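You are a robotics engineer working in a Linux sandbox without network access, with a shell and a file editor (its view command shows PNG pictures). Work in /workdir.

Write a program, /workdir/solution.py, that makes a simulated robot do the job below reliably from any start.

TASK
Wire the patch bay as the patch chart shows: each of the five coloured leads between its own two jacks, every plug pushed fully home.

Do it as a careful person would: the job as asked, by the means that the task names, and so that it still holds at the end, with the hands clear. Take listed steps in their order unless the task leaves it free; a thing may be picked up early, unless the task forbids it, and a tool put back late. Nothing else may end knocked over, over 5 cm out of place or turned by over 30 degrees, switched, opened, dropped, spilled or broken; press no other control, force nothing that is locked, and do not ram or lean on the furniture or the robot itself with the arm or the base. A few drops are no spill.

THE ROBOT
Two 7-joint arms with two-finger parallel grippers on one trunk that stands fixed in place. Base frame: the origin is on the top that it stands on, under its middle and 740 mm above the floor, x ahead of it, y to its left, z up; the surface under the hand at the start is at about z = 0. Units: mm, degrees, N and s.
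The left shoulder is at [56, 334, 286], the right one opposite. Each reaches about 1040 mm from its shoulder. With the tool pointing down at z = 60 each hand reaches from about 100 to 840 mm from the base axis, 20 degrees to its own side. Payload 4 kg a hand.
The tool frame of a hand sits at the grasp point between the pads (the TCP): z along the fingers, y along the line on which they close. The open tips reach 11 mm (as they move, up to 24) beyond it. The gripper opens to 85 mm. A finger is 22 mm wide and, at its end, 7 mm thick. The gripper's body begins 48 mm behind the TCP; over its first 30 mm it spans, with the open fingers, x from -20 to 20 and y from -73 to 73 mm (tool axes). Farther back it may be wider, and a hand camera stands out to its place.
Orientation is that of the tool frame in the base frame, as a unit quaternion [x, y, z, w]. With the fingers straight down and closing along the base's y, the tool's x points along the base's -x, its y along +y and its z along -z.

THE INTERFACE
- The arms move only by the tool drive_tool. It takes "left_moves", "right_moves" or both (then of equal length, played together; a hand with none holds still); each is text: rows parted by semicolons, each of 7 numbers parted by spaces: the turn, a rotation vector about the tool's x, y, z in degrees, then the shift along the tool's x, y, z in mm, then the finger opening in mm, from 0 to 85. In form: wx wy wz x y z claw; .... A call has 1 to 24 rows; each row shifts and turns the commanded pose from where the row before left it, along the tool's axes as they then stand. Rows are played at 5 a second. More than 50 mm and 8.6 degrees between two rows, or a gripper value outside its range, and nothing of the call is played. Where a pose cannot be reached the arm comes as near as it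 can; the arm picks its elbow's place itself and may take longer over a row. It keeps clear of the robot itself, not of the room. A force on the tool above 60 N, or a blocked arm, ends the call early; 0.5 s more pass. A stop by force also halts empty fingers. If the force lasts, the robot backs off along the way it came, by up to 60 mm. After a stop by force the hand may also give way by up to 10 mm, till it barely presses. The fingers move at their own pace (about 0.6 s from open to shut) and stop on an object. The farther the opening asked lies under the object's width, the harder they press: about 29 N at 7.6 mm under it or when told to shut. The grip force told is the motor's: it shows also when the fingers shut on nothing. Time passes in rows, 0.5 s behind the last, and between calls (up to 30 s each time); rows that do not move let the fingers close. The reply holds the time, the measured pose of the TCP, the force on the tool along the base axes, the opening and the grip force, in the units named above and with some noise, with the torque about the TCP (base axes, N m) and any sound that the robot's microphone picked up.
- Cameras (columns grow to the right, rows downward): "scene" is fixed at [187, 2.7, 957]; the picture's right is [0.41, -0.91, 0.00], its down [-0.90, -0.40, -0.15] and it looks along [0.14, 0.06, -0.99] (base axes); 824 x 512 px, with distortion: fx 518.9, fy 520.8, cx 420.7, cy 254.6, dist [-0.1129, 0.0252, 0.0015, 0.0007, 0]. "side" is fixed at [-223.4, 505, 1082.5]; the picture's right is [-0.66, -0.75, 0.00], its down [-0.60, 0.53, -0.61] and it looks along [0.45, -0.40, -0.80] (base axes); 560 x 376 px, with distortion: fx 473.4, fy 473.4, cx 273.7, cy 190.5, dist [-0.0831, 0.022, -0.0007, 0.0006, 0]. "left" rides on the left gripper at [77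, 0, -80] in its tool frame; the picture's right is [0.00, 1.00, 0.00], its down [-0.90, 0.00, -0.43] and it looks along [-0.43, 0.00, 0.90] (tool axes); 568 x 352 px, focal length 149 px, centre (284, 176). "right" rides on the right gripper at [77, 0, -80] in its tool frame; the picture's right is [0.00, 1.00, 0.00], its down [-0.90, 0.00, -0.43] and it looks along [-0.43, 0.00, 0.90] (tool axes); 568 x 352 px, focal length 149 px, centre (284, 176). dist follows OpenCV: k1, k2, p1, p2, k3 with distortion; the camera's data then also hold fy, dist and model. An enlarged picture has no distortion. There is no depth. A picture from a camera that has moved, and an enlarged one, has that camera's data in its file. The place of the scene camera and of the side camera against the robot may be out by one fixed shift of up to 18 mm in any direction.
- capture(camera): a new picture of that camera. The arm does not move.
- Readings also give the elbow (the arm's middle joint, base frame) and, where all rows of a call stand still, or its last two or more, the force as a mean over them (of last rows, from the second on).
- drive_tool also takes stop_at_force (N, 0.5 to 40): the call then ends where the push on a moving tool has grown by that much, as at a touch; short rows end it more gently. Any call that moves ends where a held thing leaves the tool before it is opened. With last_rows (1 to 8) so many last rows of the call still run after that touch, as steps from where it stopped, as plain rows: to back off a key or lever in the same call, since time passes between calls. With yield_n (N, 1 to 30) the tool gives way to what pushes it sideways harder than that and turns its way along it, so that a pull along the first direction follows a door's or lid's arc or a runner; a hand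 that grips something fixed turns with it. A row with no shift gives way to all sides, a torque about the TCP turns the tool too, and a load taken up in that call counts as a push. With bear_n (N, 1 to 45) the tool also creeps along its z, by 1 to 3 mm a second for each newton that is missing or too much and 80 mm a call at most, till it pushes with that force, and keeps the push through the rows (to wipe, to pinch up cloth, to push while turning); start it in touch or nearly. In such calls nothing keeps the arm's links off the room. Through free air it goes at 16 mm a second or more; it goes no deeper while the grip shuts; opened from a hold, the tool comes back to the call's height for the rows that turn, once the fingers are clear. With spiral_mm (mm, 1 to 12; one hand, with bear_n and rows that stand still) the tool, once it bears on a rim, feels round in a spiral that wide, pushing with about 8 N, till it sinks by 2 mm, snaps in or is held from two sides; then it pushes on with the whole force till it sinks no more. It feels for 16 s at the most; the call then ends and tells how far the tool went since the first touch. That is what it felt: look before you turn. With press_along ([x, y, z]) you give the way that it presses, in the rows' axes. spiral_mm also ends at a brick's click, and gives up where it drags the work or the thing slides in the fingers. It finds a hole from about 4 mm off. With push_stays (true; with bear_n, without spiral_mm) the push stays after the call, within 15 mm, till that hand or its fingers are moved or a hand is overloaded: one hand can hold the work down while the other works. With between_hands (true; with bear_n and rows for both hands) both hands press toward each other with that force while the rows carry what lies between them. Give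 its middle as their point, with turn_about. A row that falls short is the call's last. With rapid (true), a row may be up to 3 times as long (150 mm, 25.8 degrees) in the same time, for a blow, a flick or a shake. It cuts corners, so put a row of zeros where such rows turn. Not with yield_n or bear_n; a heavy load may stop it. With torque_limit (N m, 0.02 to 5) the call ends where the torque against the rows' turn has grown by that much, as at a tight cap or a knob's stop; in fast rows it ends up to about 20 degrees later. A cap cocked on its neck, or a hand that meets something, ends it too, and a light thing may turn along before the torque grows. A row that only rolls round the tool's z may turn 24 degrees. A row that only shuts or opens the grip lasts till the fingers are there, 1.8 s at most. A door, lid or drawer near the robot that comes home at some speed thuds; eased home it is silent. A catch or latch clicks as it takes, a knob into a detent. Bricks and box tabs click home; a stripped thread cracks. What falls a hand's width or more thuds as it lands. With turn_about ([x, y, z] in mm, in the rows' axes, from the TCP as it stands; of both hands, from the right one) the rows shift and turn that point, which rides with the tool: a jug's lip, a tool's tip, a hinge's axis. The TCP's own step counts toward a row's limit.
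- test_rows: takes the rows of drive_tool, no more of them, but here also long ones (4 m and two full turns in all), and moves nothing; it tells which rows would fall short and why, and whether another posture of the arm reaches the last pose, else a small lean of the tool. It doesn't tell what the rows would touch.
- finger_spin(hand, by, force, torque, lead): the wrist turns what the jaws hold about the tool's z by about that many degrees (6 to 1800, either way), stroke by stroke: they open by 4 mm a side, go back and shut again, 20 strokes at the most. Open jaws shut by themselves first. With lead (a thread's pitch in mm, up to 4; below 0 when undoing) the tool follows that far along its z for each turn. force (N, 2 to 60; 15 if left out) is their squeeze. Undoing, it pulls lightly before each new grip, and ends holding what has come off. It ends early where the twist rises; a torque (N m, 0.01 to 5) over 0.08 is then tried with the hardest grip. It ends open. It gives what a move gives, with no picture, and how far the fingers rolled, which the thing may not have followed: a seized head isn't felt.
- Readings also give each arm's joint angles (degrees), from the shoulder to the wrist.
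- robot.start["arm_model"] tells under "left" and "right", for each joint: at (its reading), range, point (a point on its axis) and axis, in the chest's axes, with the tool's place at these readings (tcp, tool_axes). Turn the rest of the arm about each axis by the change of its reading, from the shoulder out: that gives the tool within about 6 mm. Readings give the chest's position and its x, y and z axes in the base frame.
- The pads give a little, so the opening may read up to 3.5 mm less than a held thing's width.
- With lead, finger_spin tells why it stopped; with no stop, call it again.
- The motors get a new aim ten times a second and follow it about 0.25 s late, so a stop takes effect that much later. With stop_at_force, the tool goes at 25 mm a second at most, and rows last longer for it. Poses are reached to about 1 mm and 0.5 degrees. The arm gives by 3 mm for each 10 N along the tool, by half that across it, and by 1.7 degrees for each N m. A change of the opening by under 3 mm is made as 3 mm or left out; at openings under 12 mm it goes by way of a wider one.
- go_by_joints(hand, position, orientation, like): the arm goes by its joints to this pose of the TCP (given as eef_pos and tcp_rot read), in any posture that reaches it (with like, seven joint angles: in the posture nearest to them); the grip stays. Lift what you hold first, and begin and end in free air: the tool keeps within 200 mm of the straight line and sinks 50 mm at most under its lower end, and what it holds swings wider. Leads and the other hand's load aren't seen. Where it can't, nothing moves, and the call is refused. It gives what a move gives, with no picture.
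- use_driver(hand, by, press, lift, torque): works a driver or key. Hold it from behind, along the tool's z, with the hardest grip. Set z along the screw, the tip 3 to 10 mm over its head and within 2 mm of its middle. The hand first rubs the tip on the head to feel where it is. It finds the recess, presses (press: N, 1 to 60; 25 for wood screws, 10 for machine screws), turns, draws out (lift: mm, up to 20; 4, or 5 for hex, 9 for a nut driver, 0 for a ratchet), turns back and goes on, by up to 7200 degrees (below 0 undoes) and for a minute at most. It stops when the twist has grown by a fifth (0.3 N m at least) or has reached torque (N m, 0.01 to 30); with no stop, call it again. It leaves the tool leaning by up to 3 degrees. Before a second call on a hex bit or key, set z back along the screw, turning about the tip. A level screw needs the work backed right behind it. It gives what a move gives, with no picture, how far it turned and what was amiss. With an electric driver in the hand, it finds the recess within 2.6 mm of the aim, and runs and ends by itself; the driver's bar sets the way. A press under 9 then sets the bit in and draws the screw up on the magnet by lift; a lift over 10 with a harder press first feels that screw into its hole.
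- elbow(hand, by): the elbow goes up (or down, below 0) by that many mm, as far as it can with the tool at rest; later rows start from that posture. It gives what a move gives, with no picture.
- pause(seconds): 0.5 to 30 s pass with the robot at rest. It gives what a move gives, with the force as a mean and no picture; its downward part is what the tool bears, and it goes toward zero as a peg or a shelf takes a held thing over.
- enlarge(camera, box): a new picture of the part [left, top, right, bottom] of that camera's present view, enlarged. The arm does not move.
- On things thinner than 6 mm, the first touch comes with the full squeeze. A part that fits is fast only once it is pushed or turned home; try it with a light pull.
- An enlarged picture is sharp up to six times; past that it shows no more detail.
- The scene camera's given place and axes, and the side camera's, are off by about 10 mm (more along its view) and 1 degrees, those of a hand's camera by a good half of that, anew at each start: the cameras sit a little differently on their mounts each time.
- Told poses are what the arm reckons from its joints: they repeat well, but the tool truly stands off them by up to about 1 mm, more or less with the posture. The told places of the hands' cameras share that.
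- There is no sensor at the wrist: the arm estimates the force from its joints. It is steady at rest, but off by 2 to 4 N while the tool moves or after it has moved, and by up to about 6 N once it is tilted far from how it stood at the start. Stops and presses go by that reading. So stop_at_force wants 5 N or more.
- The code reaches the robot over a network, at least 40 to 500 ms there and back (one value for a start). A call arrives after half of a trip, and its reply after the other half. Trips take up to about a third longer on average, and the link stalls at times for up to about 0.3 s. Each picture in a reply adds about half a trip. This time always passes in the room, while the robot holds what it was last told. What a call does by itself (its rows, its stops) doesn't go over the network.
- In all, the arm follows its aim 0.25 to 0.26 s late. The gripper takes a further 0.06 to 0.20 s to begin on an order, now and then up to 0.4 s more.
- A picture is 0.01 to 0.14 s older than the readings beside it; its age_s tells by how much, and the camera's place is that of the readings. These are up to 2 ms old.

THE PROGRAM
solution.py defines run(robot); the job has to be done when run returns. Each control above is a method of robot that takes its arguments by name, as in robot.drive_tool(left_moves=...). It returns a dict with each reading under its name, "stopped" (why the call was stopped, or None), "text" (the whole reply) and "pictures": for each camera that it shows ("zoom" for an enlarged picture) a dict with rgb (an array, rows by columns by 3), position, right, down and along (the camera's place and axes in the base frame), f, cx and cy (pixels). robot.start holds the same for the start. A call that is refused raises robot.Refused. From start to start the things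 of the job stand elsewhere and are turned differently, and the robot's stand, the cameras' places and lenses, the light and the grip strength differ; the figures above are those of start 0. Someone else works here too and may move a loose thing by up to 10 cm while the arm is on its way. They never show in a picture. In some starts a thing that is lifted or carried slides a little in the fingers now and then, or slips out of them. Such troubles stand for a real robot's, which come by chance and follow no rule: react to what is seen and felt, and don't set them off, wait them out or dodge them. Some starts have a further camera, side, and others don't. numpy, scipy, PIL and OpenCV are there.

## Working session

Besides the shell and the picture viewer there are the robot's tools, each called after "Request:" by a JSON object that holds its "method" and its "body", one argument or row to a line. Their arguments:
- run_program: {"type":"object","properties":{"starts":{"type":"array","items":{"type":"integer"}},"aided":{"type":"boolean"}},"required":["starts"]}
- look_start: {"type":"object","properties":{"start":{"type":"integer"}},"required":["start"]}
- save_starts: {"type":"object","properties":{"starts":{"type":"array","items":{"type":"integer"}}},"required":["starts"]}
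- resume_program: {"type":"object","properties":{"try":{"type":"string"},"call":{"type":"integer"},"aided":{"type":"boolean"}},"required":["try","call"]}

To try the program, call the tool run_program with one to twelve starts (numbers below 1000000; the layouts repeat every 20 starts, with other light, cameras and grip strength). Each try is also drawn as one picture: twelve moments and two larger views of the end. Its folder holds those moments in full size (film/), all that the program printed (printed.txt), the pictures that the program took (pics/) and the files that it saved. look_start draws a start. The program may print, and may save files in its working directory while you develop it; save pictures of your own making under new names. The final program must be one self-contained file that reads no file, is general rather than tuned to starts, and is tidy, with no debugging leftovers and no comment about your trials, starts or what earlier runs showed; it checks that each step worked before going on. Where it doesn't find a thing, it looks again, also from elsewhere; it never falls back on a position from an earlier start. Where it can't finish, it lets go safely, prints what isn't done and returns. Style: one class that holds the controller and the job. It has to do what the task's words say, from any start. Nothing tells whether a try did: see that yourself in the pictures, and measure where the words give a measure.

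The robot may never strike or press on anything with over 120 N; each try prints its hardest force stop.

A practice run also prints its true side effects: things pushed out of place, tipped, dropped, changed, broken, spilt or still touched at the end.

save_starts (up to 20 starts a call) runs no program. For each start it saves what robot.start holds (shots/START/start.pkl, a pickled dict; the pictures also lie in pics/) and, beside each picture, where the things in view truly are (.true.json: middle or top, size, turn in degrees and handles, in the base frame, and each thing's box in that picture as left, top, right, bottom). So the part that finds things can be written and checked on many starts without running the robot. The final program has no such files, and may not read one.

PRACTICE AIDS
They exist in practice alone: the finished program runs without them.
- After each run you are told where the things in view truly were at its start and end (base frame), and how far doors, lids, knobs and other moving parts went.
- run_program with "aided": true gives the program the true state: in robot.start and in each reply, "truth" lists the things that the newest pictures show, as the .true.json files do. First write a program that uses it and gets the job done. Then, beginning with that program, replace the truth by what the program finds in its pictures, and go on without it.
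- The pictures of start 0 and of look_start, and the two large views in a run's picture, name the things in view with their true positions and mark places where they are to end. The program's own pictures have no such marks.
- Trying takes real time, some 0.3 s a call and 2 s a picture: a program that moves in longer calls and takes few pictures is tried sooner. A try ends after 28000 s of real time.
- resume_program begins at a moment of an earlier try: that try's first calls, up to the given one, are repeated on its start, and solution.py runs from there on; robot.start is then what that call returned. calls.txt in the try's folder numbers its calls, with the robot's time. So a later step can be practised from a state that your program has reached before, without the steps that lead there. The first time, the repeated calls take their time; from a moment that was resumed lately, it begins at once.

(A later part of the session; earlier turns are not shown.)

```bash
cd /workdir && cat src/f_plan.py src/z_dev.py
```

```text
    # ------------------------------------------------------------ grasps

    @staticmethod
    def grasp_stance(plug, hold, roll=0.0):
        """The stances that take plugs in a hold, rolled about the plug's axis from right above it."""
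        way, held = pin_way(plug), hold_way(hold)
        across, roll = np.cross(UP, level(plug[..., 3])), np.radians(roll)[..., None]
        down = np.cos(roll) * np.cross(across, way) + np.sin(roll) * across
        held_down = unit(np.array([-held[2], 0, held[0]]))
        axes = (np.stack([np.broadcast_to(way, down.shape), down, np.cross(way, down)], -1)
                @ np.array([held, held_down, np.cross(held, held_down)]))
        return stance_of(plug[..., :3] - axes @ held_point(hold), axes)

    def grasps(self, hand, plug, angle, margin=2.0):
        """The grasps of a plug at an angle that have room, each as deep as the things round it allow."""
        tips = np.array([[x, y, PAD_END] for x in (-PAD_HALF, PAD_HALF) for y in (-GAP / 2 - 7, GAP / 2 + 7)])
        others = [other for other in self.loose_ones() if np.linalg.norm(other[:3] - plug[:3]) > 10]
        rolls, found = np.arange(-180.0, 180.0, 4.0), {}
        for depth in np.arange(3.0, 8.1, 0.5):
            hold = hold_for(angle, depth)
            stances = self.grasp_stance(plug, hold, rolls)
            axes = axes_of(stances)
            corners = stances[:, None, :3] + tips @ axes.transpose(0, 2, 1)
            fits = np.flatnonzero(np.all(corners[..., 2] > self.floor_under(corners) + 0.7, 1)
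                                  & (axes[:, 2, 2] < -0.3) & (np.abs(stances[:, 4]) < 45))
            rooms = self.hand_clearance(hand, stances[fits, :3], axes[fits])
            balls = stances[fits, None, :3] + HAND_BALLS[:, :3] @ axes[fits].transpose(0, 2, 1)
            crowds = np.full(len(fits), 20.0)
            for other in others:
                apart = to_segment(balls, *plug_points(other, (BOOT_END, PIN_TIP - 5))) - HAND_BALLS[:, 3]
                crowds = np.minimum(crowds, apart.min(1) - BARREL_RADIUS)
            costs = (1.5 * ramp(rooms, 8, 0) + 2 * ramp(crowds, 3, -5) + max(6 - depth, 0) / 2 - depth / 50
                     + np.abs(stances[fits, 4]) / 30 + self.loop_cost(stances[fits]) + 2.5 * self.setback_cost(stances[fits]))
            for k, room, crowd, cost in zip(fits, rooms, crowds, costs):
                if room > margin and crowd > -4 and (k not in found or cost < found[k]["cost"]):
                    found[k] = {"stance": stances[k], "hold": hold, "roll": rolls[k], "cost": cost}
        return sorted(found.values(), key=lambda grasp: grasp["cost"])

    def best_grasps(self, hand, plug, angle, count):
        """A few reachable grasps that differ plainly in their roll, each with the route down to it."""
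        kept = []
        for grasp in self.reachable(hand, self.grasps(hand, plug, angle)):
            if len(kept) < count and all(abs(wrap(grasp["roll"] - other["roll"])) > 20 for other in kept):
                route = self.approach(hand, grasp["stance"])
                kept += [dict(grasp, route=route)] if route else []
        return kept

    def approach(self, hand, stance):
        """The stances from the two for a last look at a plug down to its grasp; None if there is no room."""
        for rise in (0.0, 30.0, 60.0):
            looks = side_steps(shifted(drawn_back(stance, 95 + rise), rise * UP), 50.0)
            route = [*looks, backed(stance, 40 + rise), stance]
            if self.route_clearance(hand, looks) > 8 and self.route_clearance(hand, route) >= 0:
                return route
        return None

    def cord_entry(self, plug):
        """Where in the bay's frame a plug's cord, run on straight, first comes near its edge; and whether it goes under."""
        cord = self.in_bay(plug_points(plug, np.arange(BOOT_END, -170.0, -5.0)))[:, :2]
        edge = np.clip(cord, -BAY_HALF, BAY_HALF)
        gaps = np.linalg.norm(cord - edge, axis=1)
        return edge[np.argmin(gaps + 0.3 * np.arange(len(cord)))], gaps.min() < 3

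    def picks(self, hand, plugs):
        """Options that take one of a lead's plugs from where it rests.

        A cord that runs under the bay may be round a foot, and then comes free only by its outer end.
        """
        entries = [self.cord_entry(plug) for plug in plugs]
        outermost = max((abs(entry[0]) for entry, _ in entries), default=0.0)
        return [{"plug": plug, "grasp": grasp, "route": [*grasp["route"], shifted(grasp["stance"], 120 * UP)],
                 "cost": cost + grasp["cost"] + 5 * (under and abs(entry[0]) < outermost > BAY_HALF[0] - 25)}
                for (plug, (entry, under)), (angle, cost) in product(zip(plugs, entries), GRASP_ANGLES)
                for grasp in self.best_grasps(hand, plug, angle, 4)]

    def cord_picks(self, hand, spots):
        """Options that pinch a cord off the desk at one of these places."""
        options = []
        for spot, turn, slant in product(spots, (0, 180, -20, 20, 160, 200), (0.0, -20.0, 20.0)):
            stance = stance_with(np.array([-np.sign(slant) * PAD_HALF, 0, PAD_END]), spot[:3] * [1, 1, 0], spot[3] + turn, slant)
            options.append({"route": [shifted(stance, 120 * UP), shifted(stance, 15 * UP), stance],
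                            "cost": abs(slant) / 10 + (turn % 180 > 0) + 2 * self.setback_cost(stance[None])[0]
                            + self.loop_cost(stance[None])[0] + ramp(self.route_clearance(hand, [stance]), 15, 0)})
        return options

    @staticmethod
    def catch_route(stance, far):
        """The stances from the two for a look at a hanging plug, from so far, to the one that takes it."""
        return [*side_steps(drawn_back(stance, far), 80.0), drawn_back(stance, 50), stance]

    def catch_ways(self, plug, planned):
        """Options that take a hanging plug much as in a planned stance; the pads right what they meet askew."""
        options = []
        for turn, (angle, _), most in product((0, -20, 20, -40, 40), CATCH_ANGLES, (8, 20, 45)):
            x, y, z = pin_way(plug) @ turned(planned[3] + turn)
            slant, lean = np.degrees([np.arcsin(x), np.arctan2(y, -z)])
            hold, taken = hold_for(angle, CATCH_DEPTH), np.clip(lean, -most, most)
            stance = stance_with(held_point(hold), plug[:3], planned[3] + turn, slant - angle, taken)
            cost = abs(angle + planned[5]) / 5 + abs(turn) / 30 + abs(taken) / 40 + ((lean - taken) / 18) ** 2
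            if abs(lean - taken) < 25 and abs(lean) > most - 25:
                options.append({"route": self.catch_route(stance, 100), "hold": hold, "cost": cost})
        return options

    # ------------------------------------------------------------ ways for a held plug

    def insertions(self, hand, jack, hold, margin=0.0):
        """The ways to stand a held plug in a jack that leave the hand room: its stance at home, and a cost."""
        tip, home = held_point(hold, PIN_TIP), self.on_bay(JACKS[jack]) - UP * PIN_LENGTH
        headings = np.arange(0.0, 360.0, 15.0)
        stances = np.array([stance_with(tip, home, self.bay[2] + heading, -hold[3], hold[4]) for heading in headings])
        rooms = self.hand_clearance(hand, stances[:, :3], axes_of(stances))
        costs = (2 * ramp(rooms, 7, 0) + 3 * ramp(np.abs(wrap(stances[:, 3] - OWN_SIDE[hand])), 45, 150)
                 + self.loop_cost(stances) + self.setback_cost(stances))
        for other in self.seated:
            x, y, _ = np.moveaxis((JACKS[other] - JACKS[jack]) @ turned(headings), -1, 0)
            costs += 3 * ramp(np.abs(y), 26, 14) * ramp(x, 85, 45) * (x > 0)      # over the cord of a neighbour
        costs += 4 * any(to_segment(self.on_bay(JACKS[jack]), *plug_points(other, (BOOT_END, PIN_TIP))) < 18
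                         for other in self.loose_ones())
        return [{"jack": jack, "hold": hold, "stance": stance, "cost": cost}
                for stance, cost, room in zip(stances, costs, rooms) if room >= margin]

    def homes(self, hand, colour, hold, margin=0.0, extra=0.0):
        """The insertions of a held plug in its lead's jacks that the arm can reach, with their cost as the second."""
        ways = []
        for jack, twin in (self.wiring[colour], self.wiring[colour][::-1]):
            self.seated[twin] = colour
            costs = {way["stance"][3]: way["cost"] for way in self.insertions(hand, jack, hold, margin)}
            del self.seated[twin]
            ways += [dict(way, beside_twin=costs.get(way["stance"][3], np.inf))
                     for way in self.insertions(hand, jack, hold, margin)]
        return [dict(way, **{price: way[price] + way["strain"] + extra for price in ("cost", "beside_twin")})
                for way in self.reachable(hand, ways)]

    def catch_homes(self, hand, colour):
        """The same for a plug that is yet to be caught, at the usual angle or a steeper one."""
        return [way for angle, cost in CATCH_ANGLES[:2]
                for way in self.homes(hand, colour, hold_for(angle, CATCH_DEPTH), 2.0, cost)]

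    @staticmethod
    def over(home):
        """The stance in which a plug is held right over the jack that it is home in at this one."""
        return shifted(home, UP * (PIN_LENGTH + HOVER))

    @staticmethod
    def windings(stance, heading):
        """A stance once for each sensible way of turning to it from a heading."""
        turns = [turn for turn in wrap(stance[3] - heading) + np.array([-360, 0, 360]) if abs(turn) < 240]
        return [np.r_[stance[:3], heading + turn, stance[4:]] for turn in turns]

    @staticmethod
    def hanger(spot, heading, slant, hold):
        """The stance in which a held plug's twin hangs at a spot."""
        return np.r_[spot + turned(heading) @ (HANG + HANG_PER_TILT * (slant + hold[3])), heading, 0.0, slant]

    def onward(self, stance, home):
        """The stances that take a held plug from one to over its jack, keeping its height, and then home."""
        return [raised(self.over(home), stance[2]), home]

    def pairings(self, first, homes):
        """Ways for one hand to seat its plug while the other, leaning away on its own side, waits with the twin.

        Each has for both hands a stance to begin from and an insertion.
        """
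        second, side, found = other_than(first), 1 if first == "right" else -1, []
        for way, heading in product(homes[first], side * np.arange(15.0, 181.0, 27.5)):
            home, apart = way["stance"], level(heading) - level(way["stance"][3])
            rest = [(then["beside_twin"] + abs(wrap(then["stance"][3] - heading)) / 90, then)
                    for then in homes[second] if then["jack"] != way["jack"] and then["beside_twin"] < np.inf]
            if rest and np.linalg.norm(apart) > 1.5 and side * apart[1] > 0.5:
                cost, then = min(rest, key=lambda pair: pair[0])
                spot, hold = self.on_bay(JACKS[way["jack"]]) * [1, 1, 0] + WAIT_AWAY * level(heading), then["hold"]
                last = np.r_[then["stance"][:3], heading + wrap(then["stance"][3] - heading), then["stance"][4:]]
                found += [{"first": first, "ways": {first: way, second: dict(then, stance=last)},
                           "begins": {first: raised(self.over(home), height + 20),
                                      second: stance_with(held_point(hold), spot + height * UP, heading, -min(hold[3], 45))},
                           "cost": way["cost"] + cost + (2 - side * apart[1]) / 2} for height in (165.0, 205.0, 245.0)]
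        return found

    def showings(self, hand, colour, hold):
        """Options that hold a lead up so that the other hand can catch its free plug and each can go to its jack.

        If this hand's hold doesn't do for a jack, it has to let go and catch its plug anew.
        """
        other, pairs, options = other_than(hand), [], []
        anew = [dict(way, cost=way["cost"] + 5, beside_twin=np.inf, anew=True) for way in self.catch_homes(hand, colour)]
        homes = {hand: anew + (self.homes(hand, colour, hold) if firm(hold) else []), other: self.catch_homes(other, colour)}
        for pair in self.pairings(hand, homes) + self.pairings(other, homes):
            begin, stance = pair["begins"][hand], pair["begins"][other]
            spot = stance[:3] + axes_of(stance) @ held_point(pair["ways"][other]["hold"])
            cost = (pair["cost"] + (pair["first"] == other) + 2 * self.setback_cost(stance[None])[0]
                    + sum(ramp(to_segment(stance[:3] - 65 * UP, *loop), 70, 20)
                          + ramp(to_segment(begin[:3] - 65 * UP, *loop), 70, 20) / 2 for loop in self.loops()))
            pairs.append(dict(pair, spot=spot, stance=stance, cost=cost))
        for who in HANDS:
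            pairs = [dict(pair, cost=pair["cost"] + pair["strain"] / 2)
                     for pair in self.reachable(who, pairs, lambda pair: pair["begins"][who])]
        for pair, (turn, slant, cost) in product(sorted(pairs, key=lambda pair: pair["cost"])[:500], HANGERS):
            begin, way = pair["begins"][hand], pair["ways"][hand]
            options.append(dict(pair, cost=pair["cost"] + cost, route=[
                self.hanger(pair["spot"], begin[3] + turn, slant, hold), begin,
                *([] if "anew" in way else self.onward(begin, way["stance"]))]))
        return [dict(option, cost=option["cost"] + option["strain"] / 2)
                for option in self.reachable(hand, options, lambda option: option["route"][0])]

    def catches(self, hand, colour, showing):
        """Options that look at the plug which the other hand lets hang, take it and can go on to its jack."""
        planned, meant, options = showing["stance"][3], showing["ways"][hand], []
        price = "cost" if hand == showing["first"] else "beside_twin"
        homes = [way for way in self.homes(hand, colour, meant["hold"], 2.0)
                 if way["jack"] == meant["jack"] and way[price] < meant[price] + 1.5]
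        for turn in (0, -20, 20, -40, 40):
            stance = stance_with(held_point(meant["hold"]), showing["spot"], planned + turn, -meant["hold"][3])
            cost = abs(turn) / 20 + self.setback_cost(stance[None])[0]
            options += [{"route": self.catch_route(stance, 150), "later": self.onward(stance, home),
                         "cost": cost + way[price] + abs(home[3] - stance[3]) / 60}
                        for way in homes for home in self.windings(way["stance"], planned)]
        return options

    def rehearse(self, hand, colour):
        """Whether both hands could do their parts if this one had picked up the lead."""
        active, self.active = self.active, other_than(hand)
        showing = self.choose(hand, self.showings(hand, colour, hold_for(50.0)))
        self.active = hand
        catch = showing and self.choose(other_than(hand), self.catches(other_than(hand), colour, showing))
        self.active = active
        return bool(catch)

    def wiring_order(self):
        """The order of the leads in which those before leave the hands the most room for each.

        Each step is rated by the stances at its jacks, and those of the best order are then rehearsed.
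        """
        def steps_of(order):
            return [(colour, frozenset(order[:count])) for count, colour in enumerate(order)]

        def suppose(done):
            self.seated = {jack: colour for colour in done for jack in self.wiring[colour]}

        costs, rehearsed = {}, set()
        for colour, done in {step for order in permutations(self.wiring) for step in steps_of(order)}:
            suppose(done)
            homes = {hand: self.catch_homes(hand, colour) for hand in HANDS}
            pairs = self.pairings("left", homes) + self.pairings("right", homes)
            costs[colour, done] = min((pair["cost"] for pair in pairs), default=20.0) ** 1.5
        for _ in range(25):
            order = min(permutations(self.wiring), key=lambda order: sum(map(costs.get, steps_of(order))))
            doubts = [step for step in steps_of(order) if step not in rehearsed]
            if not doubts:
                break
            colour, done = step = max(doubts, key=costs.get)
            suppose(done)
            costs[step] += 10 * sum(not self.rehearse(hand, colour) for hand in HANDS) ** 2
            rehearsed.add(step)
        suppose(())
        self.last_costs = costs
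        return order


import sys, pickle, time, functools, traceback
np.set_printoptions(precision=1, suppress=True, linewidth=200)
MAX_PLACES = 10


class Proxy:
    def __init__(self, robot):
        self._r = robot; self.start = robot.start; self.Refused = robot.Refused; self.n = 0; self.zooms = 0; self.truth = None; self.t = 0
    def __getattr__(self, name):
        def call(**kw):
            try: r = getattr(self._r, name)(**kw)
            except self.Refused as e:
                print("    !! refused after call", self.n, name, str(e)[:400], {k: np.round(v, 2).tolist() for k, v in kw.items() if k in ("position", "like")}); raise
            self.n += 1
            self.t = r.get("t", self.t); self.truth = r.get("truth", self.truth)
            if name == "enlarge": self.zooms += 1
            if r.get("stopped") and "stop_at_force" not in kw: print("    !! call", self.n, r["stopped"])
            if "heard" in r["text"] and "snap" not in r["text"]: print("    !! call", self.n, r["text"][r["text"].index("heard"):][:60])
            return r
        return call


class Dev(PatchBayJob):
    pics = []
    places = 0
    STATE = "openings parked active casts print_map mounts bay chart wiring seated loose cords desk setbacks proud".split()
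    def say(self, *a): print(f"[{self.robot.n} t{self.robot.t:.0f} r{time.time()-self.t0:.0f}]", *a, flush=True)
    def true_plugs(self, colour):
        return [t for t in self.robot.truth or [] if t["name"] == colour + " plug"]
    def photograph(self, hand, points, radius):
        p = super().photograph(hand, points, radius)
        self.pics.append(dict(p, rgb=None, zoom=self.robot.zooms, call=self.robot.n, hand=hand, tool=self.tool(hand), truth=self.robot.truth, bay=self.bay.copy(), tag=getattr(self, "tag", None)))
        self.tag = None
        return p
    def calibrate(self, hand):
        ok = super().calibrate(hand); self.say("calib", hand, ok, "res", np.round(np.max(getattr(self, "last_quality", 0)), 2), np.round(self.mounts.get(hand, 0), 2).tolist(), self.bay); return ok
    def survey(self, target, *a, **k):
        ok = super().survey(target, *a, **k)
        self.say("survey", self.active, self.in_bay(target[:3])[:2].round(), "" if ok else "SURVEY FAILED", " ".join(k[0] + str(np.r_[self.in_bay(p[:3]) + UP * BAY_TOP, wrap(p[3] - self.bay[2]), p[4]].round().astype(int).tolist()).replace(" ", "") for k, v in self.loose.items() for p in v)); return ok
    def wire(self, colour, variety=0.0):
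        self.states[self.robot.n] = pickle.dumps({k: getattr(self, k) for k in self.STATE})
        self.places += 1
        if self.places > MAX_PLACES: raise RuntimeError("dev cap")
        self.colour = colour; self.say("WIRE", colour); super().wire(colour, variety)
    def best_pick(self, options_of):
        plan = super().best_pick(options_of)
        if plan and "grasp" in plan: self.say(" pick", plan["hand"], "cost %.1f" % plan["cost"], "angle", plan["grasp"]["hold"][3], "roll", plan["grasp"]["roll"], "head %.0f" % wrap(plan["route"][3][3] - self.bay[2]), "swing" * (plan["swing"] is not None))
        elif plan: self.say(" CORD PICK", plan["hand"], "cost %.1f" % plan["cost"], plan["route"][-1])
        else: self.say(" NO PICK", self.loose[self.colour])
        return plan
    def fetch_out(self, colour):
        n = len(self.cords[colour]); super().fetch_out(colour); self.say("  FETCHED", n, self.trail[-8:])
    def begin(self, plan):
        r = super().begin(plan)
        if "spot" in plan: self.say(" show", plan["hand"], "first", plan["first"], {h[0]: (w["jack"], round(wrap(w["stance"][3] - self.bay[2])), int(w["hold"][3]), "anew" * ("anew" in w)) for h, w in plan["ways"].items()}, "cost %.1f" % plan["cost"], "heads %.0f/%.0f" % (wrap(plan["route"][0][3] - self.bay[2]), wrap(plan["stance"][3] - self.bay[2])), "z %.0f slant %.0f" % (plan["spot"][2], plan["route"][0][5]), "swing" * (plan["swing"] is not None), "" if r else "FAILED")
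        elif not r: self.say("  BEGIN FAILED", plan["hand"], plan["swing"] is not None, self.stance(plan["hand"]), plan["route"][0], self.readings["stopped"])
        return r
    def park(self, hand):
        super().park(hand)
        if hand not in self.parked: self.say("  PARK FAILED", hand, self.stance(hand), self.readings[hand + "_joint angles"])
    def wriggle(self, hand, *a):
        n = self.robot.n; r = super().wriggle(hand, *a)
        if self.robot.n - n > 1 or not r: self.say("  WRIGGLE", r, sys._getframe(1).f_code.co_name, self.trail[n - self.robot.n:] if self.robot.n > n else "")
        return r
    def stand_over(self, hand, jack, hold):
        r = super().stand_over(hand, jack, hold)
        if not r: self.say("  NO STAND OVER", hand, jack, hold, self.stance(hand), [(round(wrap(w["stance"][3] - self.bay[2])), round(w["cost"], 1)) for w in self.insertions(hand, jack, hold)], self.readings[hand + "_joint angles"], self.anchor)
        return r
    def track_bay(self, picture, *a, **k):
        old = self.bay.copy(); r = super().track_bay(picture, *a, **k)
        if np.abs(self.bay - old).max() > 6: self.say("  BAY", self.bay - old, np.round(self.last_quality, 2).tolist(), "true", [(t["centre"], t["yaw"]) for t in self.robot.truth or [] if t["name"] == "patch bay"], self.bay)
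        return r
    def lift(self, hand, plug, hold):
        r = super().lift(hand, plug, hold)
        if r is not hold or self.tool(hand)[0][2] < 400: self.say("  LIFT", r, self.stance(hand), self.readings["stopped"], self.readings[hand + "_contact_force"], self.readings[hand + "_opening"])
        return r
    def work_free(self, hand, plug):
        n = self.robot.n; r = super().work_free(hand, plug); self.say("  WORK FREE", r, self.cord_entry(plug), "calls", self.robot.n - n, self.in_bay(self.tool(hand)[0])); return r
    def find_hanging(self, pictures, colour, near, reach, least):
        r = super().find_hanging(pictures, colour, near, reach, least); p, fit, edges, every = self.last_hang; tr = ""
        for q in self.pics[-2:]: q["tag"] = ("hang", colour, near, reach)
        for t in self.true_plugs(colour):
            d = plug_points(p, (10,))[0] - t["centre"]
            if t["centre"][2] < 400: tr = ("true tilt", t.get("tilt"), "err", d @ turned(self.stance(self.active)[3]))
        self.say("  hang", "NONE" * (r is None), "off", (p[:3] - near) @ turned(self.stance(self.active)[3]), "tilt %.0f fit %.2f edges %.2f" % (p[4] + 90, fit, edges), np.round(every, 2).tolist(), *tr); return r
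    def catch(self, hand, *a):
        r = super().catch(hand, *a)
        if r is None: self.say("  CATCH FAILED", self.trail[-5:])
        else: self.say("  caught angle", r[3], "head %.0f" % wrap(self.stance(hand)[3] - self.bay[2]), self.stance(hand)[4:])
        return r
    def hand_over(self, hand, low): self.say("  HAND OVER"); super().hand_over(hand, low)
    def take_seated(self, jack): self.say("  PULL", jack); return super().take_seated(jack)
    def sight(self, plan, colour):
        r = super().sight(plan, colour)
        if r is None: self.say("  NOT SIGHTED", self.loose[colour], self.readings["stopped"])
        return r
    def take(self, plan, plug):
        g = super().take(plan, plug)
        if g is None: self.say("  TAKE FAILED", self.trail[-5:], plug)
        return g
    def drive(self, hand, rows, **guard):
        r = super().drive(hand, rows, **guard); self.trail = getattr(self, "trail", [])[-8:] + [(self.robot.n, round(self.readings[hand + "_opening"]), round(self.readings[hand + "_eef_pos"][2]), "stop" * (not r))]; return r
    def rise_of(self, views, jack):
        r = super().rise_of(views, jack); self.rises.append("%d:%.0f/%.2f/%.2f" % (jack, *r)); return r
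    def inspect(self):
        self.rises = []; old = set(self.seated); super().inspect(); self.say("inspect", " ".join(self.rises), "STRUCK" * bool(old - set(self.seated)), old - set(self.seated) or "", self.proud or "")
    def measure_hold(self, hand, hold):
        self.tag = ("hold", self.colour, hold); r = super().measure_hold(hand, hold); h = self.last_hold[0]
        place, axes = self.tool(hand); tr = ""
        for t in self.true_plugs(self.colour):
            c = (np.array(t["centre"]) - place) @ axes
            if np.linalg.norm(c) < 60: tr = ("true", t.get("tilt"), "dcentre", held_point(h, 10) - c)
        self.hold_text = (h - hold, "%.2f" % self.last_hold[2], "tilt %.1f" % np.degrees(np.arccos(-(axes @ hold_way(h))[2])), *tr)
        if r is None or self.last_hold[2] < 1.15 or abs(h[3] - hold[3]) > 10: self.say("  HOLD", "NONE" * (r is None), *self.hold_text)
        return r
    def line_up(self, hand, jack, hold):
        r = super().line_up(hand, jack, hold); self.line_text = (jack, self.bay, np.round(self.last_quality, 2).tolist(), *getattr(self, "hold_text", ()))
        if r is None: self.say("  LINE UP FAILED", *self.line_text, self.readings[hand + "_opening"])
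        return r
    def enter(self, hand, home, offsets):
        self.last_tips = []; r = super().enter(hand, home, offsets)
        if r is None: self.tag = "stuck"; self.photograph(hand, home[:3] - 25 * UP, 45.0)
        if r is None or len(self.last_tips) > 1: self.say("  ENTER", "MISSED" if r is None else "", np.array(self.last_tips), *self.line_text)
        return r
    def push_home(self, hand, home, rest):
        r = super().push_home(hand, home, rest)
        if not r: self.tag = "stuck"; self.photograph(hand, home[:3] - 25 * UP, 45.0)
        self.say("  push" if r else "  PUSH FAILED", self.last_push, *getattr(self, "line_text", ())[:1], "head %.0f" % wrap(home[3] - self.bay[2]), *getattr(self, "hold_text", ())); return r
    def wiring_order(self):
        r = super().wiring_order(); self.say("order", " ".join("%s%.1f" % (c[0], self.last_costs[c, frozenset(r[:k])] ** (2 / 3)) for k, c in enumerate(r))); return r
    def lay_down(self, hand): super().lay_down(hand); self.say("  LAID DOWN", self.in_bay(self.tool(hand)[0]))


def resumed(robot, name, call):
    J = Dev.__new__(Dev); P = Proxy(robot); now = robot.start
    P.start = pickle.load(open(f"/workdir/runs/{name}/log.pkl", "rb")).get("start") or pickle.load(open(f"/workdir/shots/{name.split('start')[1]}/start.pkl", "rb"))
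    J.__init__(P); J.readings = now; P.n = call; J.t0 = time.time(); J.pics = []; J.states = {}
    states = pickle.load(open(f"/workdir/runs/{name}/log.pkl", "rb"))["states"]
    for k, v in pickle.loads(states[max(c for c in states if c <= call)]).items(): setattr(J, k, v)
    return J


def finish(J, todo):
    try:
        todo()
    except Exception:
        print(traceback.format_exc()[-900:] if "dev cap" not in traceback.format_exc() else "DEV CAP")
    pickle.dump({"pics": J.pics, "states": J.states, "start": J.robot.start}, open("log.pkl", "wb"))
    J.say("END seated", len(J.seated), "places", J.places)


def run(robot):
    J = Dev(Proxy(robot)); J.t0 = time.time(); J.pics = []; J.states = {}
    finish(J, J.run)
```

```bash
cd /workdir && cat src/e_plugs.py
```

```text
    # ------------------------------------------------------------ the plugs

    @staticmethod
    def tint_map(picture, colour):
        """For each pixel, how much it has a lead's colour and how dark it is."""
        red, blue, light = log_hue(cv2.GaussianBlur(picture["rgb"], (0, 0), 0.7), picture["cast"])
        usual = np.percentile(light, 60)
        hue = np.array(HUES[colour])
        if colour == "white":
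            tint = ramp(np.hypot(red - hue[0], blue - hue[1]), 0.24, 0.1) * ramp(light, usual - 0.45, usual - 0.1)
        else:
            along = (red * hue[0] + blue * hue[1]) / np.hypot(*hue)
            tint = ramp(along / np.hypot(*hue), 0.4, 0.68) * ramp(along / (np.hypot(red, blue) + 1e-6), 0.8, 0.92)
        return np.dstack([tint, ramp(light, usual - 0.25, usual - 0.8)]).astype(np.float32)

    @staticmethod
    def plug_score(picture, tints, plugs):
        """How well each of a batch of plug poses fits a picture: about 1 for a true one, 0 for none."""
        middle, axis = plugs[:, :3], pin_way(plugs)
        sight = unit(middle - picture["position"])
        across = unit(np.cross(axis, sight) + 1e-9)
        away, lengthwise = np.cross(across, axis), np.cross(sight, across)
        facing = np.sign(np.sum(axis * sight, 1))[:, None]
        frame = np.stack([axis, across, -facing * away, lengthwise], 1)

        def side(sign, margins):
            return [(t, sign * (BARREL_RADIUS + m), 0, 0) for t in (-15, -9, -3, 3, 9, 15) for m in margins]

        def ends(margins):
            return [(t * BARREL_HALF, s * 5.0, t * 4.9, t * m) for t in (-1, 1) for s in (-1, 1) for m in margins]

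        def mean_at(spots):
            return sample(picture, tints, middle[:, None] + np.array(spots, float) @ frame).mean(1)

        inner, outer = (-0.6, -2.0, -5.0), (0.6, 2.0, 4.5)
        inside, beyond = mean_at(side(-1, inner) + side(1, inner) + 2 * ends(inner)), mean_at(ends(outer))
        beside = np.sort([mean_at(side(sign, outer))[:, 0] for sign in (-1, 1)], 0)     # its twin may lie on one side
        boot, pin = (mean_at([(t * end, 0, 0, 0) for t in (21, 23, 25)]) for end in (-1, 1))
        return inside[:, 0] - 0.5 * beyond[:, 0] - [0.4, 0.1] @ beside + 0.2 * (boot[:, 1] - pin[:, 1])

    @staticmethod
    def edge_map(picture, blur):
        """For each pixel, the products of the colour gradients, taken against the light round it: xx, xy and yy."""
        light = np.square(picture["rgb"].astype(np.float32) + 8)
        image, gain = cv2.GaussianBlur(light, (0, 0), blur), cv2.GaussianBlur(light, (0, 0), blur + 3) ** -0.75
        gx, gy = (cv2.Scharr(image, -1, *order) * gain * (blur / 128) for order in ((1, 0), (0, 1)))
        return np.dstack([(gx * gx).sum(2), (gx * gy).sum(2), (gy * gy).sum(2)])

    @staticmethod
    def edge_score(picture, edges, plugs, up_to=PIN_TIP):
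        """How strong the edges are along the outline of each of a batch of plug poses, up to a point of its axis."""
        middle, axis = plugs[:, None, :3], pin_way(plugs)[:, None]
        t, aside, off, weights, slope = OUTLINE.T
        weights = weights * (t <= up_to)
        centres = middle + t[:, None] * axis
        sight = unit(centres - picture["position"])
        across = unit(np.cross(axis, sight) + 1e-9)
        away = np.cross(across, axis)
        side = np.where(OUTLINE_KIND == 1, -np.sign(t * np.sum(axis * sight, -1)), -1.0)
        points = centres + aside[:, None] * across + (side * off)[..., None] * away
        tangents = np.where(OUTLINE_KIND[:, None] == 0, axis + slope[:, None] * across, unit(
            off[:, None] * across - (side * aside)[..., None] * away))
        x, y = np.moveaxis(unit(project(picture, points + tangents) - project(picture, points) + 1e-9), -1, 0)
        xx, xy, yy = np.moveaxis(sample(picture, edges, points, cv2.INTER_CUBIC), -1, 0)
        normal = np.sqrt(np.maximum(y * y * xx - 2 * x * y * xy + x * x * yy, 0))
        along = np.sqrt(np.maximum(x * x * xx + 2 * x * y * xy + y * y * yy, 0))
        return np.log1p(np.maximum(normal - 0.7 * along, 0) / 0.25) @ weights / weights.sum()

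    def floor_under(self, points):
        return BAY_TOP * np.all(np.abs(self.in_bay(points)[..., :2]) < BAY_HALF, -1)

    def barrel_rays(self, picture, tints):
        """Rays from the camera to the blobs of a colour that are as thick as a barrel."""
        barrel = picture["f"] * 2 * BARREL_RADIUS / picture["position"][2]
        blobs = cv2.GaussianBlur(tints[..., 0], (0, 0), barrel / 2.2) - cv2.GaussianBlur(tints[..., 0], (0, 0), 2 * barrel)
        size = int(1.5 * barrel) | 1
        rows, cols = np.nonzero((blobs == cv2.dilate(blobs, np.ones((size, size)))) & (blobs > 0.27))
        best = np.argsort(-blobs[rows, cols])[:12]
        rays = ray_of(picture, np.column_stack([cols[best], rows[best]]))
        return rays[rays[:, 2] < -0.2]

    def plug_scorer(self, pictures, colour):
        """A function that scores plug poses in these pictures: by colour, or by blurred or sharp edges too."""
        tints = [self.tint_map(picture, colour) for picture in pictures]
        for picture in pictures:
            if "edges" not in picture:
                picture["edges"] = [self.edge_map(picture, blur) for blur in (2.2, 1.0)]

        def score(plugs, sharpness=None):
            fits = [self.plug_score(picture, tint, plugs) for picture, tint in zip(pictures, tints)]
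            fit = (np.mean(fits, 0) + np.min(fits, 0)) / 2
            if sharpness is None:
                return fit
            edges = [self.edge_score(picture, picture["edges"][sharpness], plugs) for picture in pictures]
            return np.mean(edges, 0) + (1.0, 0.4)[sharpness] * fit

        return score, tints

    def find_plugs(self, pictures, colour):
        """The plugs of a colour that a pair of pictures shows, each with its score, the plainest first."""
        fit_of, tints = self.plug_scorer(pictures, colour)

        def score(plugs, sharpness=None):
            ends = plug_points(plugs, (-BARREL_HALF, BARREL_HALF, PIN_TIP - 3))
            sunk = np.maximum([4.0, 4.0, 0.0] + self.floor_under(ends) * [1, 1, 0] - ends[..., 2], 0).max(1)
            return fit_of(plugs, sharpness) - 0.02 * sunk

        def polish(start):
            rough, _ = self.search(lambda plugs: score(plugs, 0), start, [1.5, 1.5, 2.5, 4, 9], rounds=6, count=100)
            return self.search(lambda plugs: score(plugs, 1), rough, [0.5, 0.5, 1, 1, 3], rounds=9, count=100)

        def rough_fit(origin, ray):
            """The best fit on or right beside a ray that is none of the plugs known so far."""
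            trials = np.column_stack([origin + np.outer((heights - origin[2]) / ray[2], ray), headings, rises])
            flat = trials[(heights == heights[0]) & (rises == 0)]
            trials = np.vstack([trials, *(flat + [x, y, 0, 0, 0] for x, y, _ in grid((12, 12), 4).reshape(-1, 3))])
            for plug in known:
                trials = trials[np.linalg.norm(np.cross(trials[:, :3] - origin, unit(plug[:3] - origin)), axis=1) > 11]
            scores = score(trials) - 0.001 * np.abs(trials[:, 4]) if len(trials) else np.zeros(1)
            best = (None, 0.0)
            for _ in range(4):
                if scores.max() > 0.35 and best[1] < 0.8:
                    start = trials[np.argmax(scores)]
                    best = max(best, self.search(score, start, [3, 3, 3, 8, 10], rounds=6, count=80), key=lambda pair: pair[1])
                    scores[np.abs(wrap(trials[:, 3] - start[3])) < 45] = 0.0
            return best

        def is_new(plug):
            return self.room_distance(plug[:3]) > -2 and all(
                to_segment(plug_points(plug, (-8, 0, 8)), *plug_points(other, (-45, BARREL_HALF))).min() > 10 for other in known)

        heights, headings, rises = (x.ravel() for x in np.meshgrid(
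            np.r_[7.0, 14:130:8], np.arange(0, 360, 20.0), [0, -30, 30, -60, -85]))
        known = [self.seated_plug(jack) for jack in self.seated]
        found = []
        for picture, tint in zip(pictures, tints):
            for ray in self.barrel_rays(picture, tint):
                for _ in range(2):
                    plug, fit = rough_fit(picture["position"], ray)
                    if fit < 0.6 or not is_new(plug):
                        break
                    tilts = (0, -25, -50, -75) if plug[2] > 18 else (0,)
                    plug, edges = max((polish(np.r_[plug[:3], plug[3] + turn, tilt]) for turn in (0, 180) for tilt in tilts),
                                      key=lambda pair: pair[1])
                    if is_new(plug):
                        known.append(plug)
                        found.append((plug, fit_of(plug[None])[0], edges))
        return sorted(found, key=lambda each: -each[1])

    @staticmethod
    def spot_map(picture, image, place, radius):
        """For each pixel of an image, how much it stands out as part of a spot of about this radius at a place."""
        size = radius * picture["f"] / ((place - picture["position"]) @ picture["along"])
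        disc = cv2.getStructuringElement(cv2.MORPH_ELLIPSE, (int(4 * size) | 1,) * 2)
        return cv2.morphologyEx(cv2.GaussianBlur(image, (0, 0), size / 2.5), cv2.MORPH_TOPHAT, disc)

    def find_hanging(self, pictures, colour, near, reach, least):
        """The plug that a pair of pictures shows hanging pin down within reach of a place; or None.

        It is sought round the spots that both pictures show as dark as its boot or of its barrel's colour.
        """
        fit_of, tints = self.plug_scorer(pictures, colour)
        boots = [self.spot_map(picture, -log_grey(picture), near, 3.8) for picture in pictures]
        barrels = [self.spot_map(picture, tint[..., 0], near, BARREL_RADIUS + 2) for picture, tint in zip(pictures, tints)]

        def in_both(images, points):
            return np.min([sample(picture, image, points) for picture, image in zip(pictures, images)], 0)

        def posed(trials):
            """Plug poses for places and tilts toward x and y."""
            return np.column_stack([trials[:, :3], heading_of(trials[:, 3:]), np.hypot(*trials[:, 3:].T) - 90])

        def score(trials, sharpness):
            dark = in_both(boots, plug_points(posed(trials), [BOOT_MIDDLE]))[:, 0]
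            return (fit_of(posed(trials), sharpness) + np.interp(dark, (0.1, 0.6, 1.4), (0.0, 0.3, 0.5))
                    - 0.6 * ramp(np.hypot(*trials[:, 3:].T), 45, 90))

        def polish(start):
            rough, _ = self.search(lambda trials: score(trials, 0), start, [2, 2, 3, 5, 5], rounds=6, count=100)
            return max((self.search(lambda trials: score(trials, 1), each, [0.7, 0.7, 0.7, 2, 2], rounds=9, count=100)
                        for each in (start, rough)), key=lambda pair: pair[1])

        tilts = grid((64, 64), 8).reshape(-1, 3)[:, :2]
        tilted = np.pad(tilts[np.hypot(*tilts.T) < 70], ((0, 0), (3, 0)))
        space = near + grid((reach, reach), 3).reshape(-1, 1, 3) + np.outer(np.arange(-0.7 * reach, reach, 3), UP)
        starts = []
        for images, along, count in ((boots, BOOT_MIDDLE, 50), (barrels, 0.0, 30)):
            spots, marks = (space - along * UP).reshape(-1, 3), in_both(images, space - along * UP).ravel()
            for _ in range(count):
                spots, marks = spots[marks > 0.15], marks[marks > 0.15]
                if len(spots):
                    spot = spots[np.argmax(marks)]
                    trials = np.column_stack([spot - along * pin_way(posed(tilted)), tilted[:, 3:]])
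                    starts += [self.search(lambda trials: score(trials, 1), trials[np.argmax(score(trials, sharpness))],
                                           [1.5, 1.5, 1.5, 4, 4], rounds=2, count=40) for sharpness in (0, 1)]
                    marks[np.linalg.norm(spots - spot, axis=1) < 7] = 0.0
        found = [polish(start) for start, _ in sorted(starts, key=lambda pair: -pair[1])[:8]]
        best, plainness = max(found, key=lambda pair: pair[1], default=(np.r_[near, 0, 0], 0.0))
        self.last_hang = (posed(best[None])[0], fit_of(posed(best[None]))[0], plainness, sorted(e for _, e in found))
        return posed(best[None])[0] if plainness > least else None

    def seated_plug(self, jack):
        return np.r_[self.on_bay(JACKS[jack]) + UP * (BARREL_HALF + self.proud.get(jack, 0.0)), 0.0, -90.0]

    def loose_ones(self):
        return [plug for plugs in self.loose.values() for plug in plugs]

    def open_jacks(self, colour):
        return [jack for jack in self.wiring[colour] if jack not in self.seated]

    def loose_plugs(self, pictures, colour):
        """The plugs of a colour that show plainly in a pair of pictures and are not seated."""
        plugs = [plug for plug, fit, edges in self.find_plugs(pictures, colour) if fit > 0.68 and fit + edges > 2.03]
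        return [self.settled(plug, pictures) for plug in plugs[:len(self.open_jacks(colour))]]

    def settled(self, plug, pictures):
        """A plug that seems near the surface under it, moved along the line of sight to rest on that surface."""
        ends = plug_points(plug, (-BARREL_HALF, BARREL_HALF, PIN_TIP - 2))
        thickness = np.array([BARREL_RADIUS, BARREL_RADIUS, 0]) * np.cos(np.radians(plug[4])) + [0, 0, 2.5]
        gap = np.min(ends[:, 2] - thickness - self.floor_under(ends))
        sight = plug[:3] - np.mean([picture["position"] for picture in pictures], 0)
        if gap > np.linalg.norm(sight) / 70:
            return plug
        return np.r_[plug[:3] - gap * sight / min(sight[2], -0.5 * np.linalg.norm(sight)), plug[3:]]

    def take_pair(self, hand, route, target, radius):
        """Pictures of a target from each of two stances, or None if the hand doesn't get there."""
        pictures = []
        for stance in route:
            if not self.move(hand, [stance]):
                return None
            pictures.append(self.photograph(hand, target, radius))
        return pictures

    def note_plugs(self, pictures, colours):
        """Brings what is known of the loose plugs of these colours up to date from a pair of pictures."""
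        def in_view(plug):
            pixels = np.array([project(picture, plug[:3]) / picture["rgb"].shape[1::-1] for picture in pictures])
            return np.all((pixels > 0.08) & (pixels < 0.92))

        for colour in colours:
            seen = self.loose_plugs(pictures, colour)
            unseen = [old for old in self.loose[colour]
                      if not in_view(old) and all(np.linalg.norm(old[:3] - new[:3]) > 15 for new in seen)]
            self.loose[colour] = (seen + unseen)[:len(self.open_jacks(colour))]
            self.desk += [plug[:2] for plug in seen if plug[2] < 10]

    def cord_spots(self, pictures, colour, middle):
        """Places round a middle where a pair of pictures shows a cord lying on the desk, each with its heading."""
        tints = [self.tint_map(picture, colour)[..., 0] for picture in pictures]

        def tint_at(points):
            return np.min([sample(picture, tint, points) for picture, tint in zip(pictures, tints)], 0)

        points = grid((200, 200), 1.5) + np.r_[middle[:2], CORD_RADIUS]
        points = points[(tint_at(points) > 0.4) & (self.room_distance(points) > 12)]
        for plug in self.loose_ones():
            points = points[to_segment(points, *plug_points(plug, (BOOT_END, PIN_TIP))) > 14]
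        points = points[::1 + len(points) // 2000]
        if not len(points):
            return []
        headings = np.arange(0.0, 180.0, 15.0)
        strips = np.array([[along, aside, 0.0] for aside in (0, -6, 6) for along in range(-15, 16, 3)])
        strips = (strips @ turned(headings).transpose(0, 2, 1)).reshape(-1, 3)
        means = tint_at(points[:, None] + strips).reshape(len(points), len(headings), 3, -1).mean(-1)
        fits, spots = means[..., 0] - means[..., 1:].max(-1), []
        for k in np.argsort(-fits.max(1)):
            if fits[k].max() > 0.45 and all(np.linalg.norm(points[k] - spot[:3]) > 15 for spot in spots):
                spots.append(np.r_[points[k], headings[np.argmax(fits[k])]])
        return spots

    def survey(self, spot, variety=0.0):
        """Looks down on a spot of the desk and notes the bay and the loose leads; False if no hand can."""
        target = np.r_[spot[:2], 0.0]
        first = self.active if abs(spot[1]) < 330 else HANDS[int(spot[1] < 0)]
        for hand in (first, other_than(first)):
            options = [dict(view, cost=view["cost"] + variety * self.random.random())
                       for view in self.views_of(hand, target, 360.0, sweep=90.0)]
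            if hand != self.active and self.choose(hand, options):
                self.take_turn(hand)
            plan = hand == self.active and self.choose(hand, options)
            pictures = plan and self.begin(plan) and self.take_pair(hand, plan["route"], target, 190.0)
            if pictures:
                if not self.track_bay(pictures[1], least=0.33):
                    self.look_for_bay(hand)
                colours = [colour for colour in self.wiring if self.open_jacks(colour)]
                self.note_plugs(pictures, colours)
                for colour in colours:
                    spots = self.cord_spots(pictures, colour, target)
                    self.cords[colour] = spots if len(spots) > 2 else self.cords[colour]
                return True
        return False

    def search_desk(self, colours, count, enough, variety=0.0):
        """Surveys so many spots at most, until enough of the loose plugs of each of these colours are known.

        The spots lie round the bay first and then all over what the arms can reach.
        """
        spots = list(self.on_bay(np.array([[x, y, -BAY_TOP] for x, y in (
            (225, -40), (-225, -40), (40, 130), (0, -150), (0, 0), (-190, 110), (230, 110), (-180, -170), (180, -170))], float)))
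        wider = grid((375, 750), 125).reshape(-1, 3) + [250.0, 0.0, 0.0]
        for spot in sorted(wider[self.chart_distance(wider) > 40], key=lambda spot: np.linalg.norm(spot[:2] - self.bay[:2])):
            if all(np.linalg.norm(spot - other) > 200 for other in spots):
                spots.append(spot)
        for spot in spots[:count]:
            if all(len(self.loose[colour]) >= enough for colour in colours):
                return
            self.survey(spot, variety=variety)

    def rise_of(self, views, jack):
        """How far a jack's plug stands proud in these views of the bay; how well it fits there, and how well at home."""
        rises, fits = np.arange(-1.0, PIN_LENGTH - 1, 0.5), []
        for picture, places in views:
            plugs = np.array([[*places[jack] + (BARREL_HALF + rise) * UP, 0.0, -90.0] for rise in rises])
            tinted = self.plug_score(picture, self.tint_map(picture, self.seated[jack]), plugs)
            fits.append(self.edge_score(picture, self.edge_map(picture, 1.0), plugs, BARREL_HALF) + np.maximum(tinted, 0) / 2)
        fit = np.mean(fits, 0)
        return rises[np.argmax(fit)], fit.max(), fit[rises <= 1].max()

    def measure_hold(self, hand, hold):
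        """How the plug sits in the fingers now, if it was last known to sit in this hold; None if it doesn't show."""
        place, axes = self.tool(hand)
        picture = self.photograph(hand, place + np.array([held_point(hold, t) for t in (-26, 46)]) @ axes.T, 16.0)
        edges = [self.edge_map(picture, blur) for blur in (2.2, 1.0)]
        contact = held_point(hold, -AHEAD)

        def score(holds, sharpness):
            ways = hold_way(holds)
            way = ways @ axes.T
            plugs = np.column_stack([place + holds[:, :3] @ axes.T, heading_of(way), np.degrees(np.arcsin(way[:, 2]))])
            moved = held_point(holds, -AHEAD) - contact
            along = np.sum(moved * ways, 1)
            changes = np.column_stack([np.linalg.norm((moved - along[:, None] * ways)[:, ::2], axis=1) / 0.8, along / 2.5,
                                       moved[:, 1] / 1.0, (holds[:, 3:] - hold[3:]) / 2.0])
            return self.edge_score(picture, edges[sharpness], plugs) - 0.025 * np.log1p(changes ** 2 / 3).sum(1)

        def moved_by(turn, slide):
            start = hold + [0, 0, 0, turn, 0]
            start[:3] = contact + (AHEAD + slide) * hold_way(start)
            return start

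        def polish(start):
            return self.search(lambda holds: score(holds, 1), start, [0.7, 0.3, 0.7, 2, 0.7], rounds=10, count=120)

        starts = [moved_by(turn, slide) for turn in (-26, -13, 0, 13, 26, 40) for slide in (-6, -2, 2, 7, 12)]
        rough = [self.search(lambda holds: score(holds, 0), start, [1.5, 0.6, 1.5, 4, 1.5], rounds=4, count=64) for start in starts]
        rough.sort(key=lambda pair: -pair[1])
        found, fit = max((polish(start) for start, _ in rough[:6]), key=lambda pair: pair[1])
        sight = unit(found[:3] - CAMERA_AT)
        found, fit = max([(found, fit)] + [polish(found + np.r_[deeper * sight, turn, 0])
                                           for deeper, turn in ((-6, 0), (-3, 0), (3, 0), (6, 0), (-2, -5), (2, 5))],
                         key=lambda pair: pair[1])
        self.last_hold = (found, 0, fit)
        return found if fit > 1.08 or (fit > 0.8 and np.linalg.norm((found - hold) / [6, 3, 6, 14, 6]) < 1) else None
```

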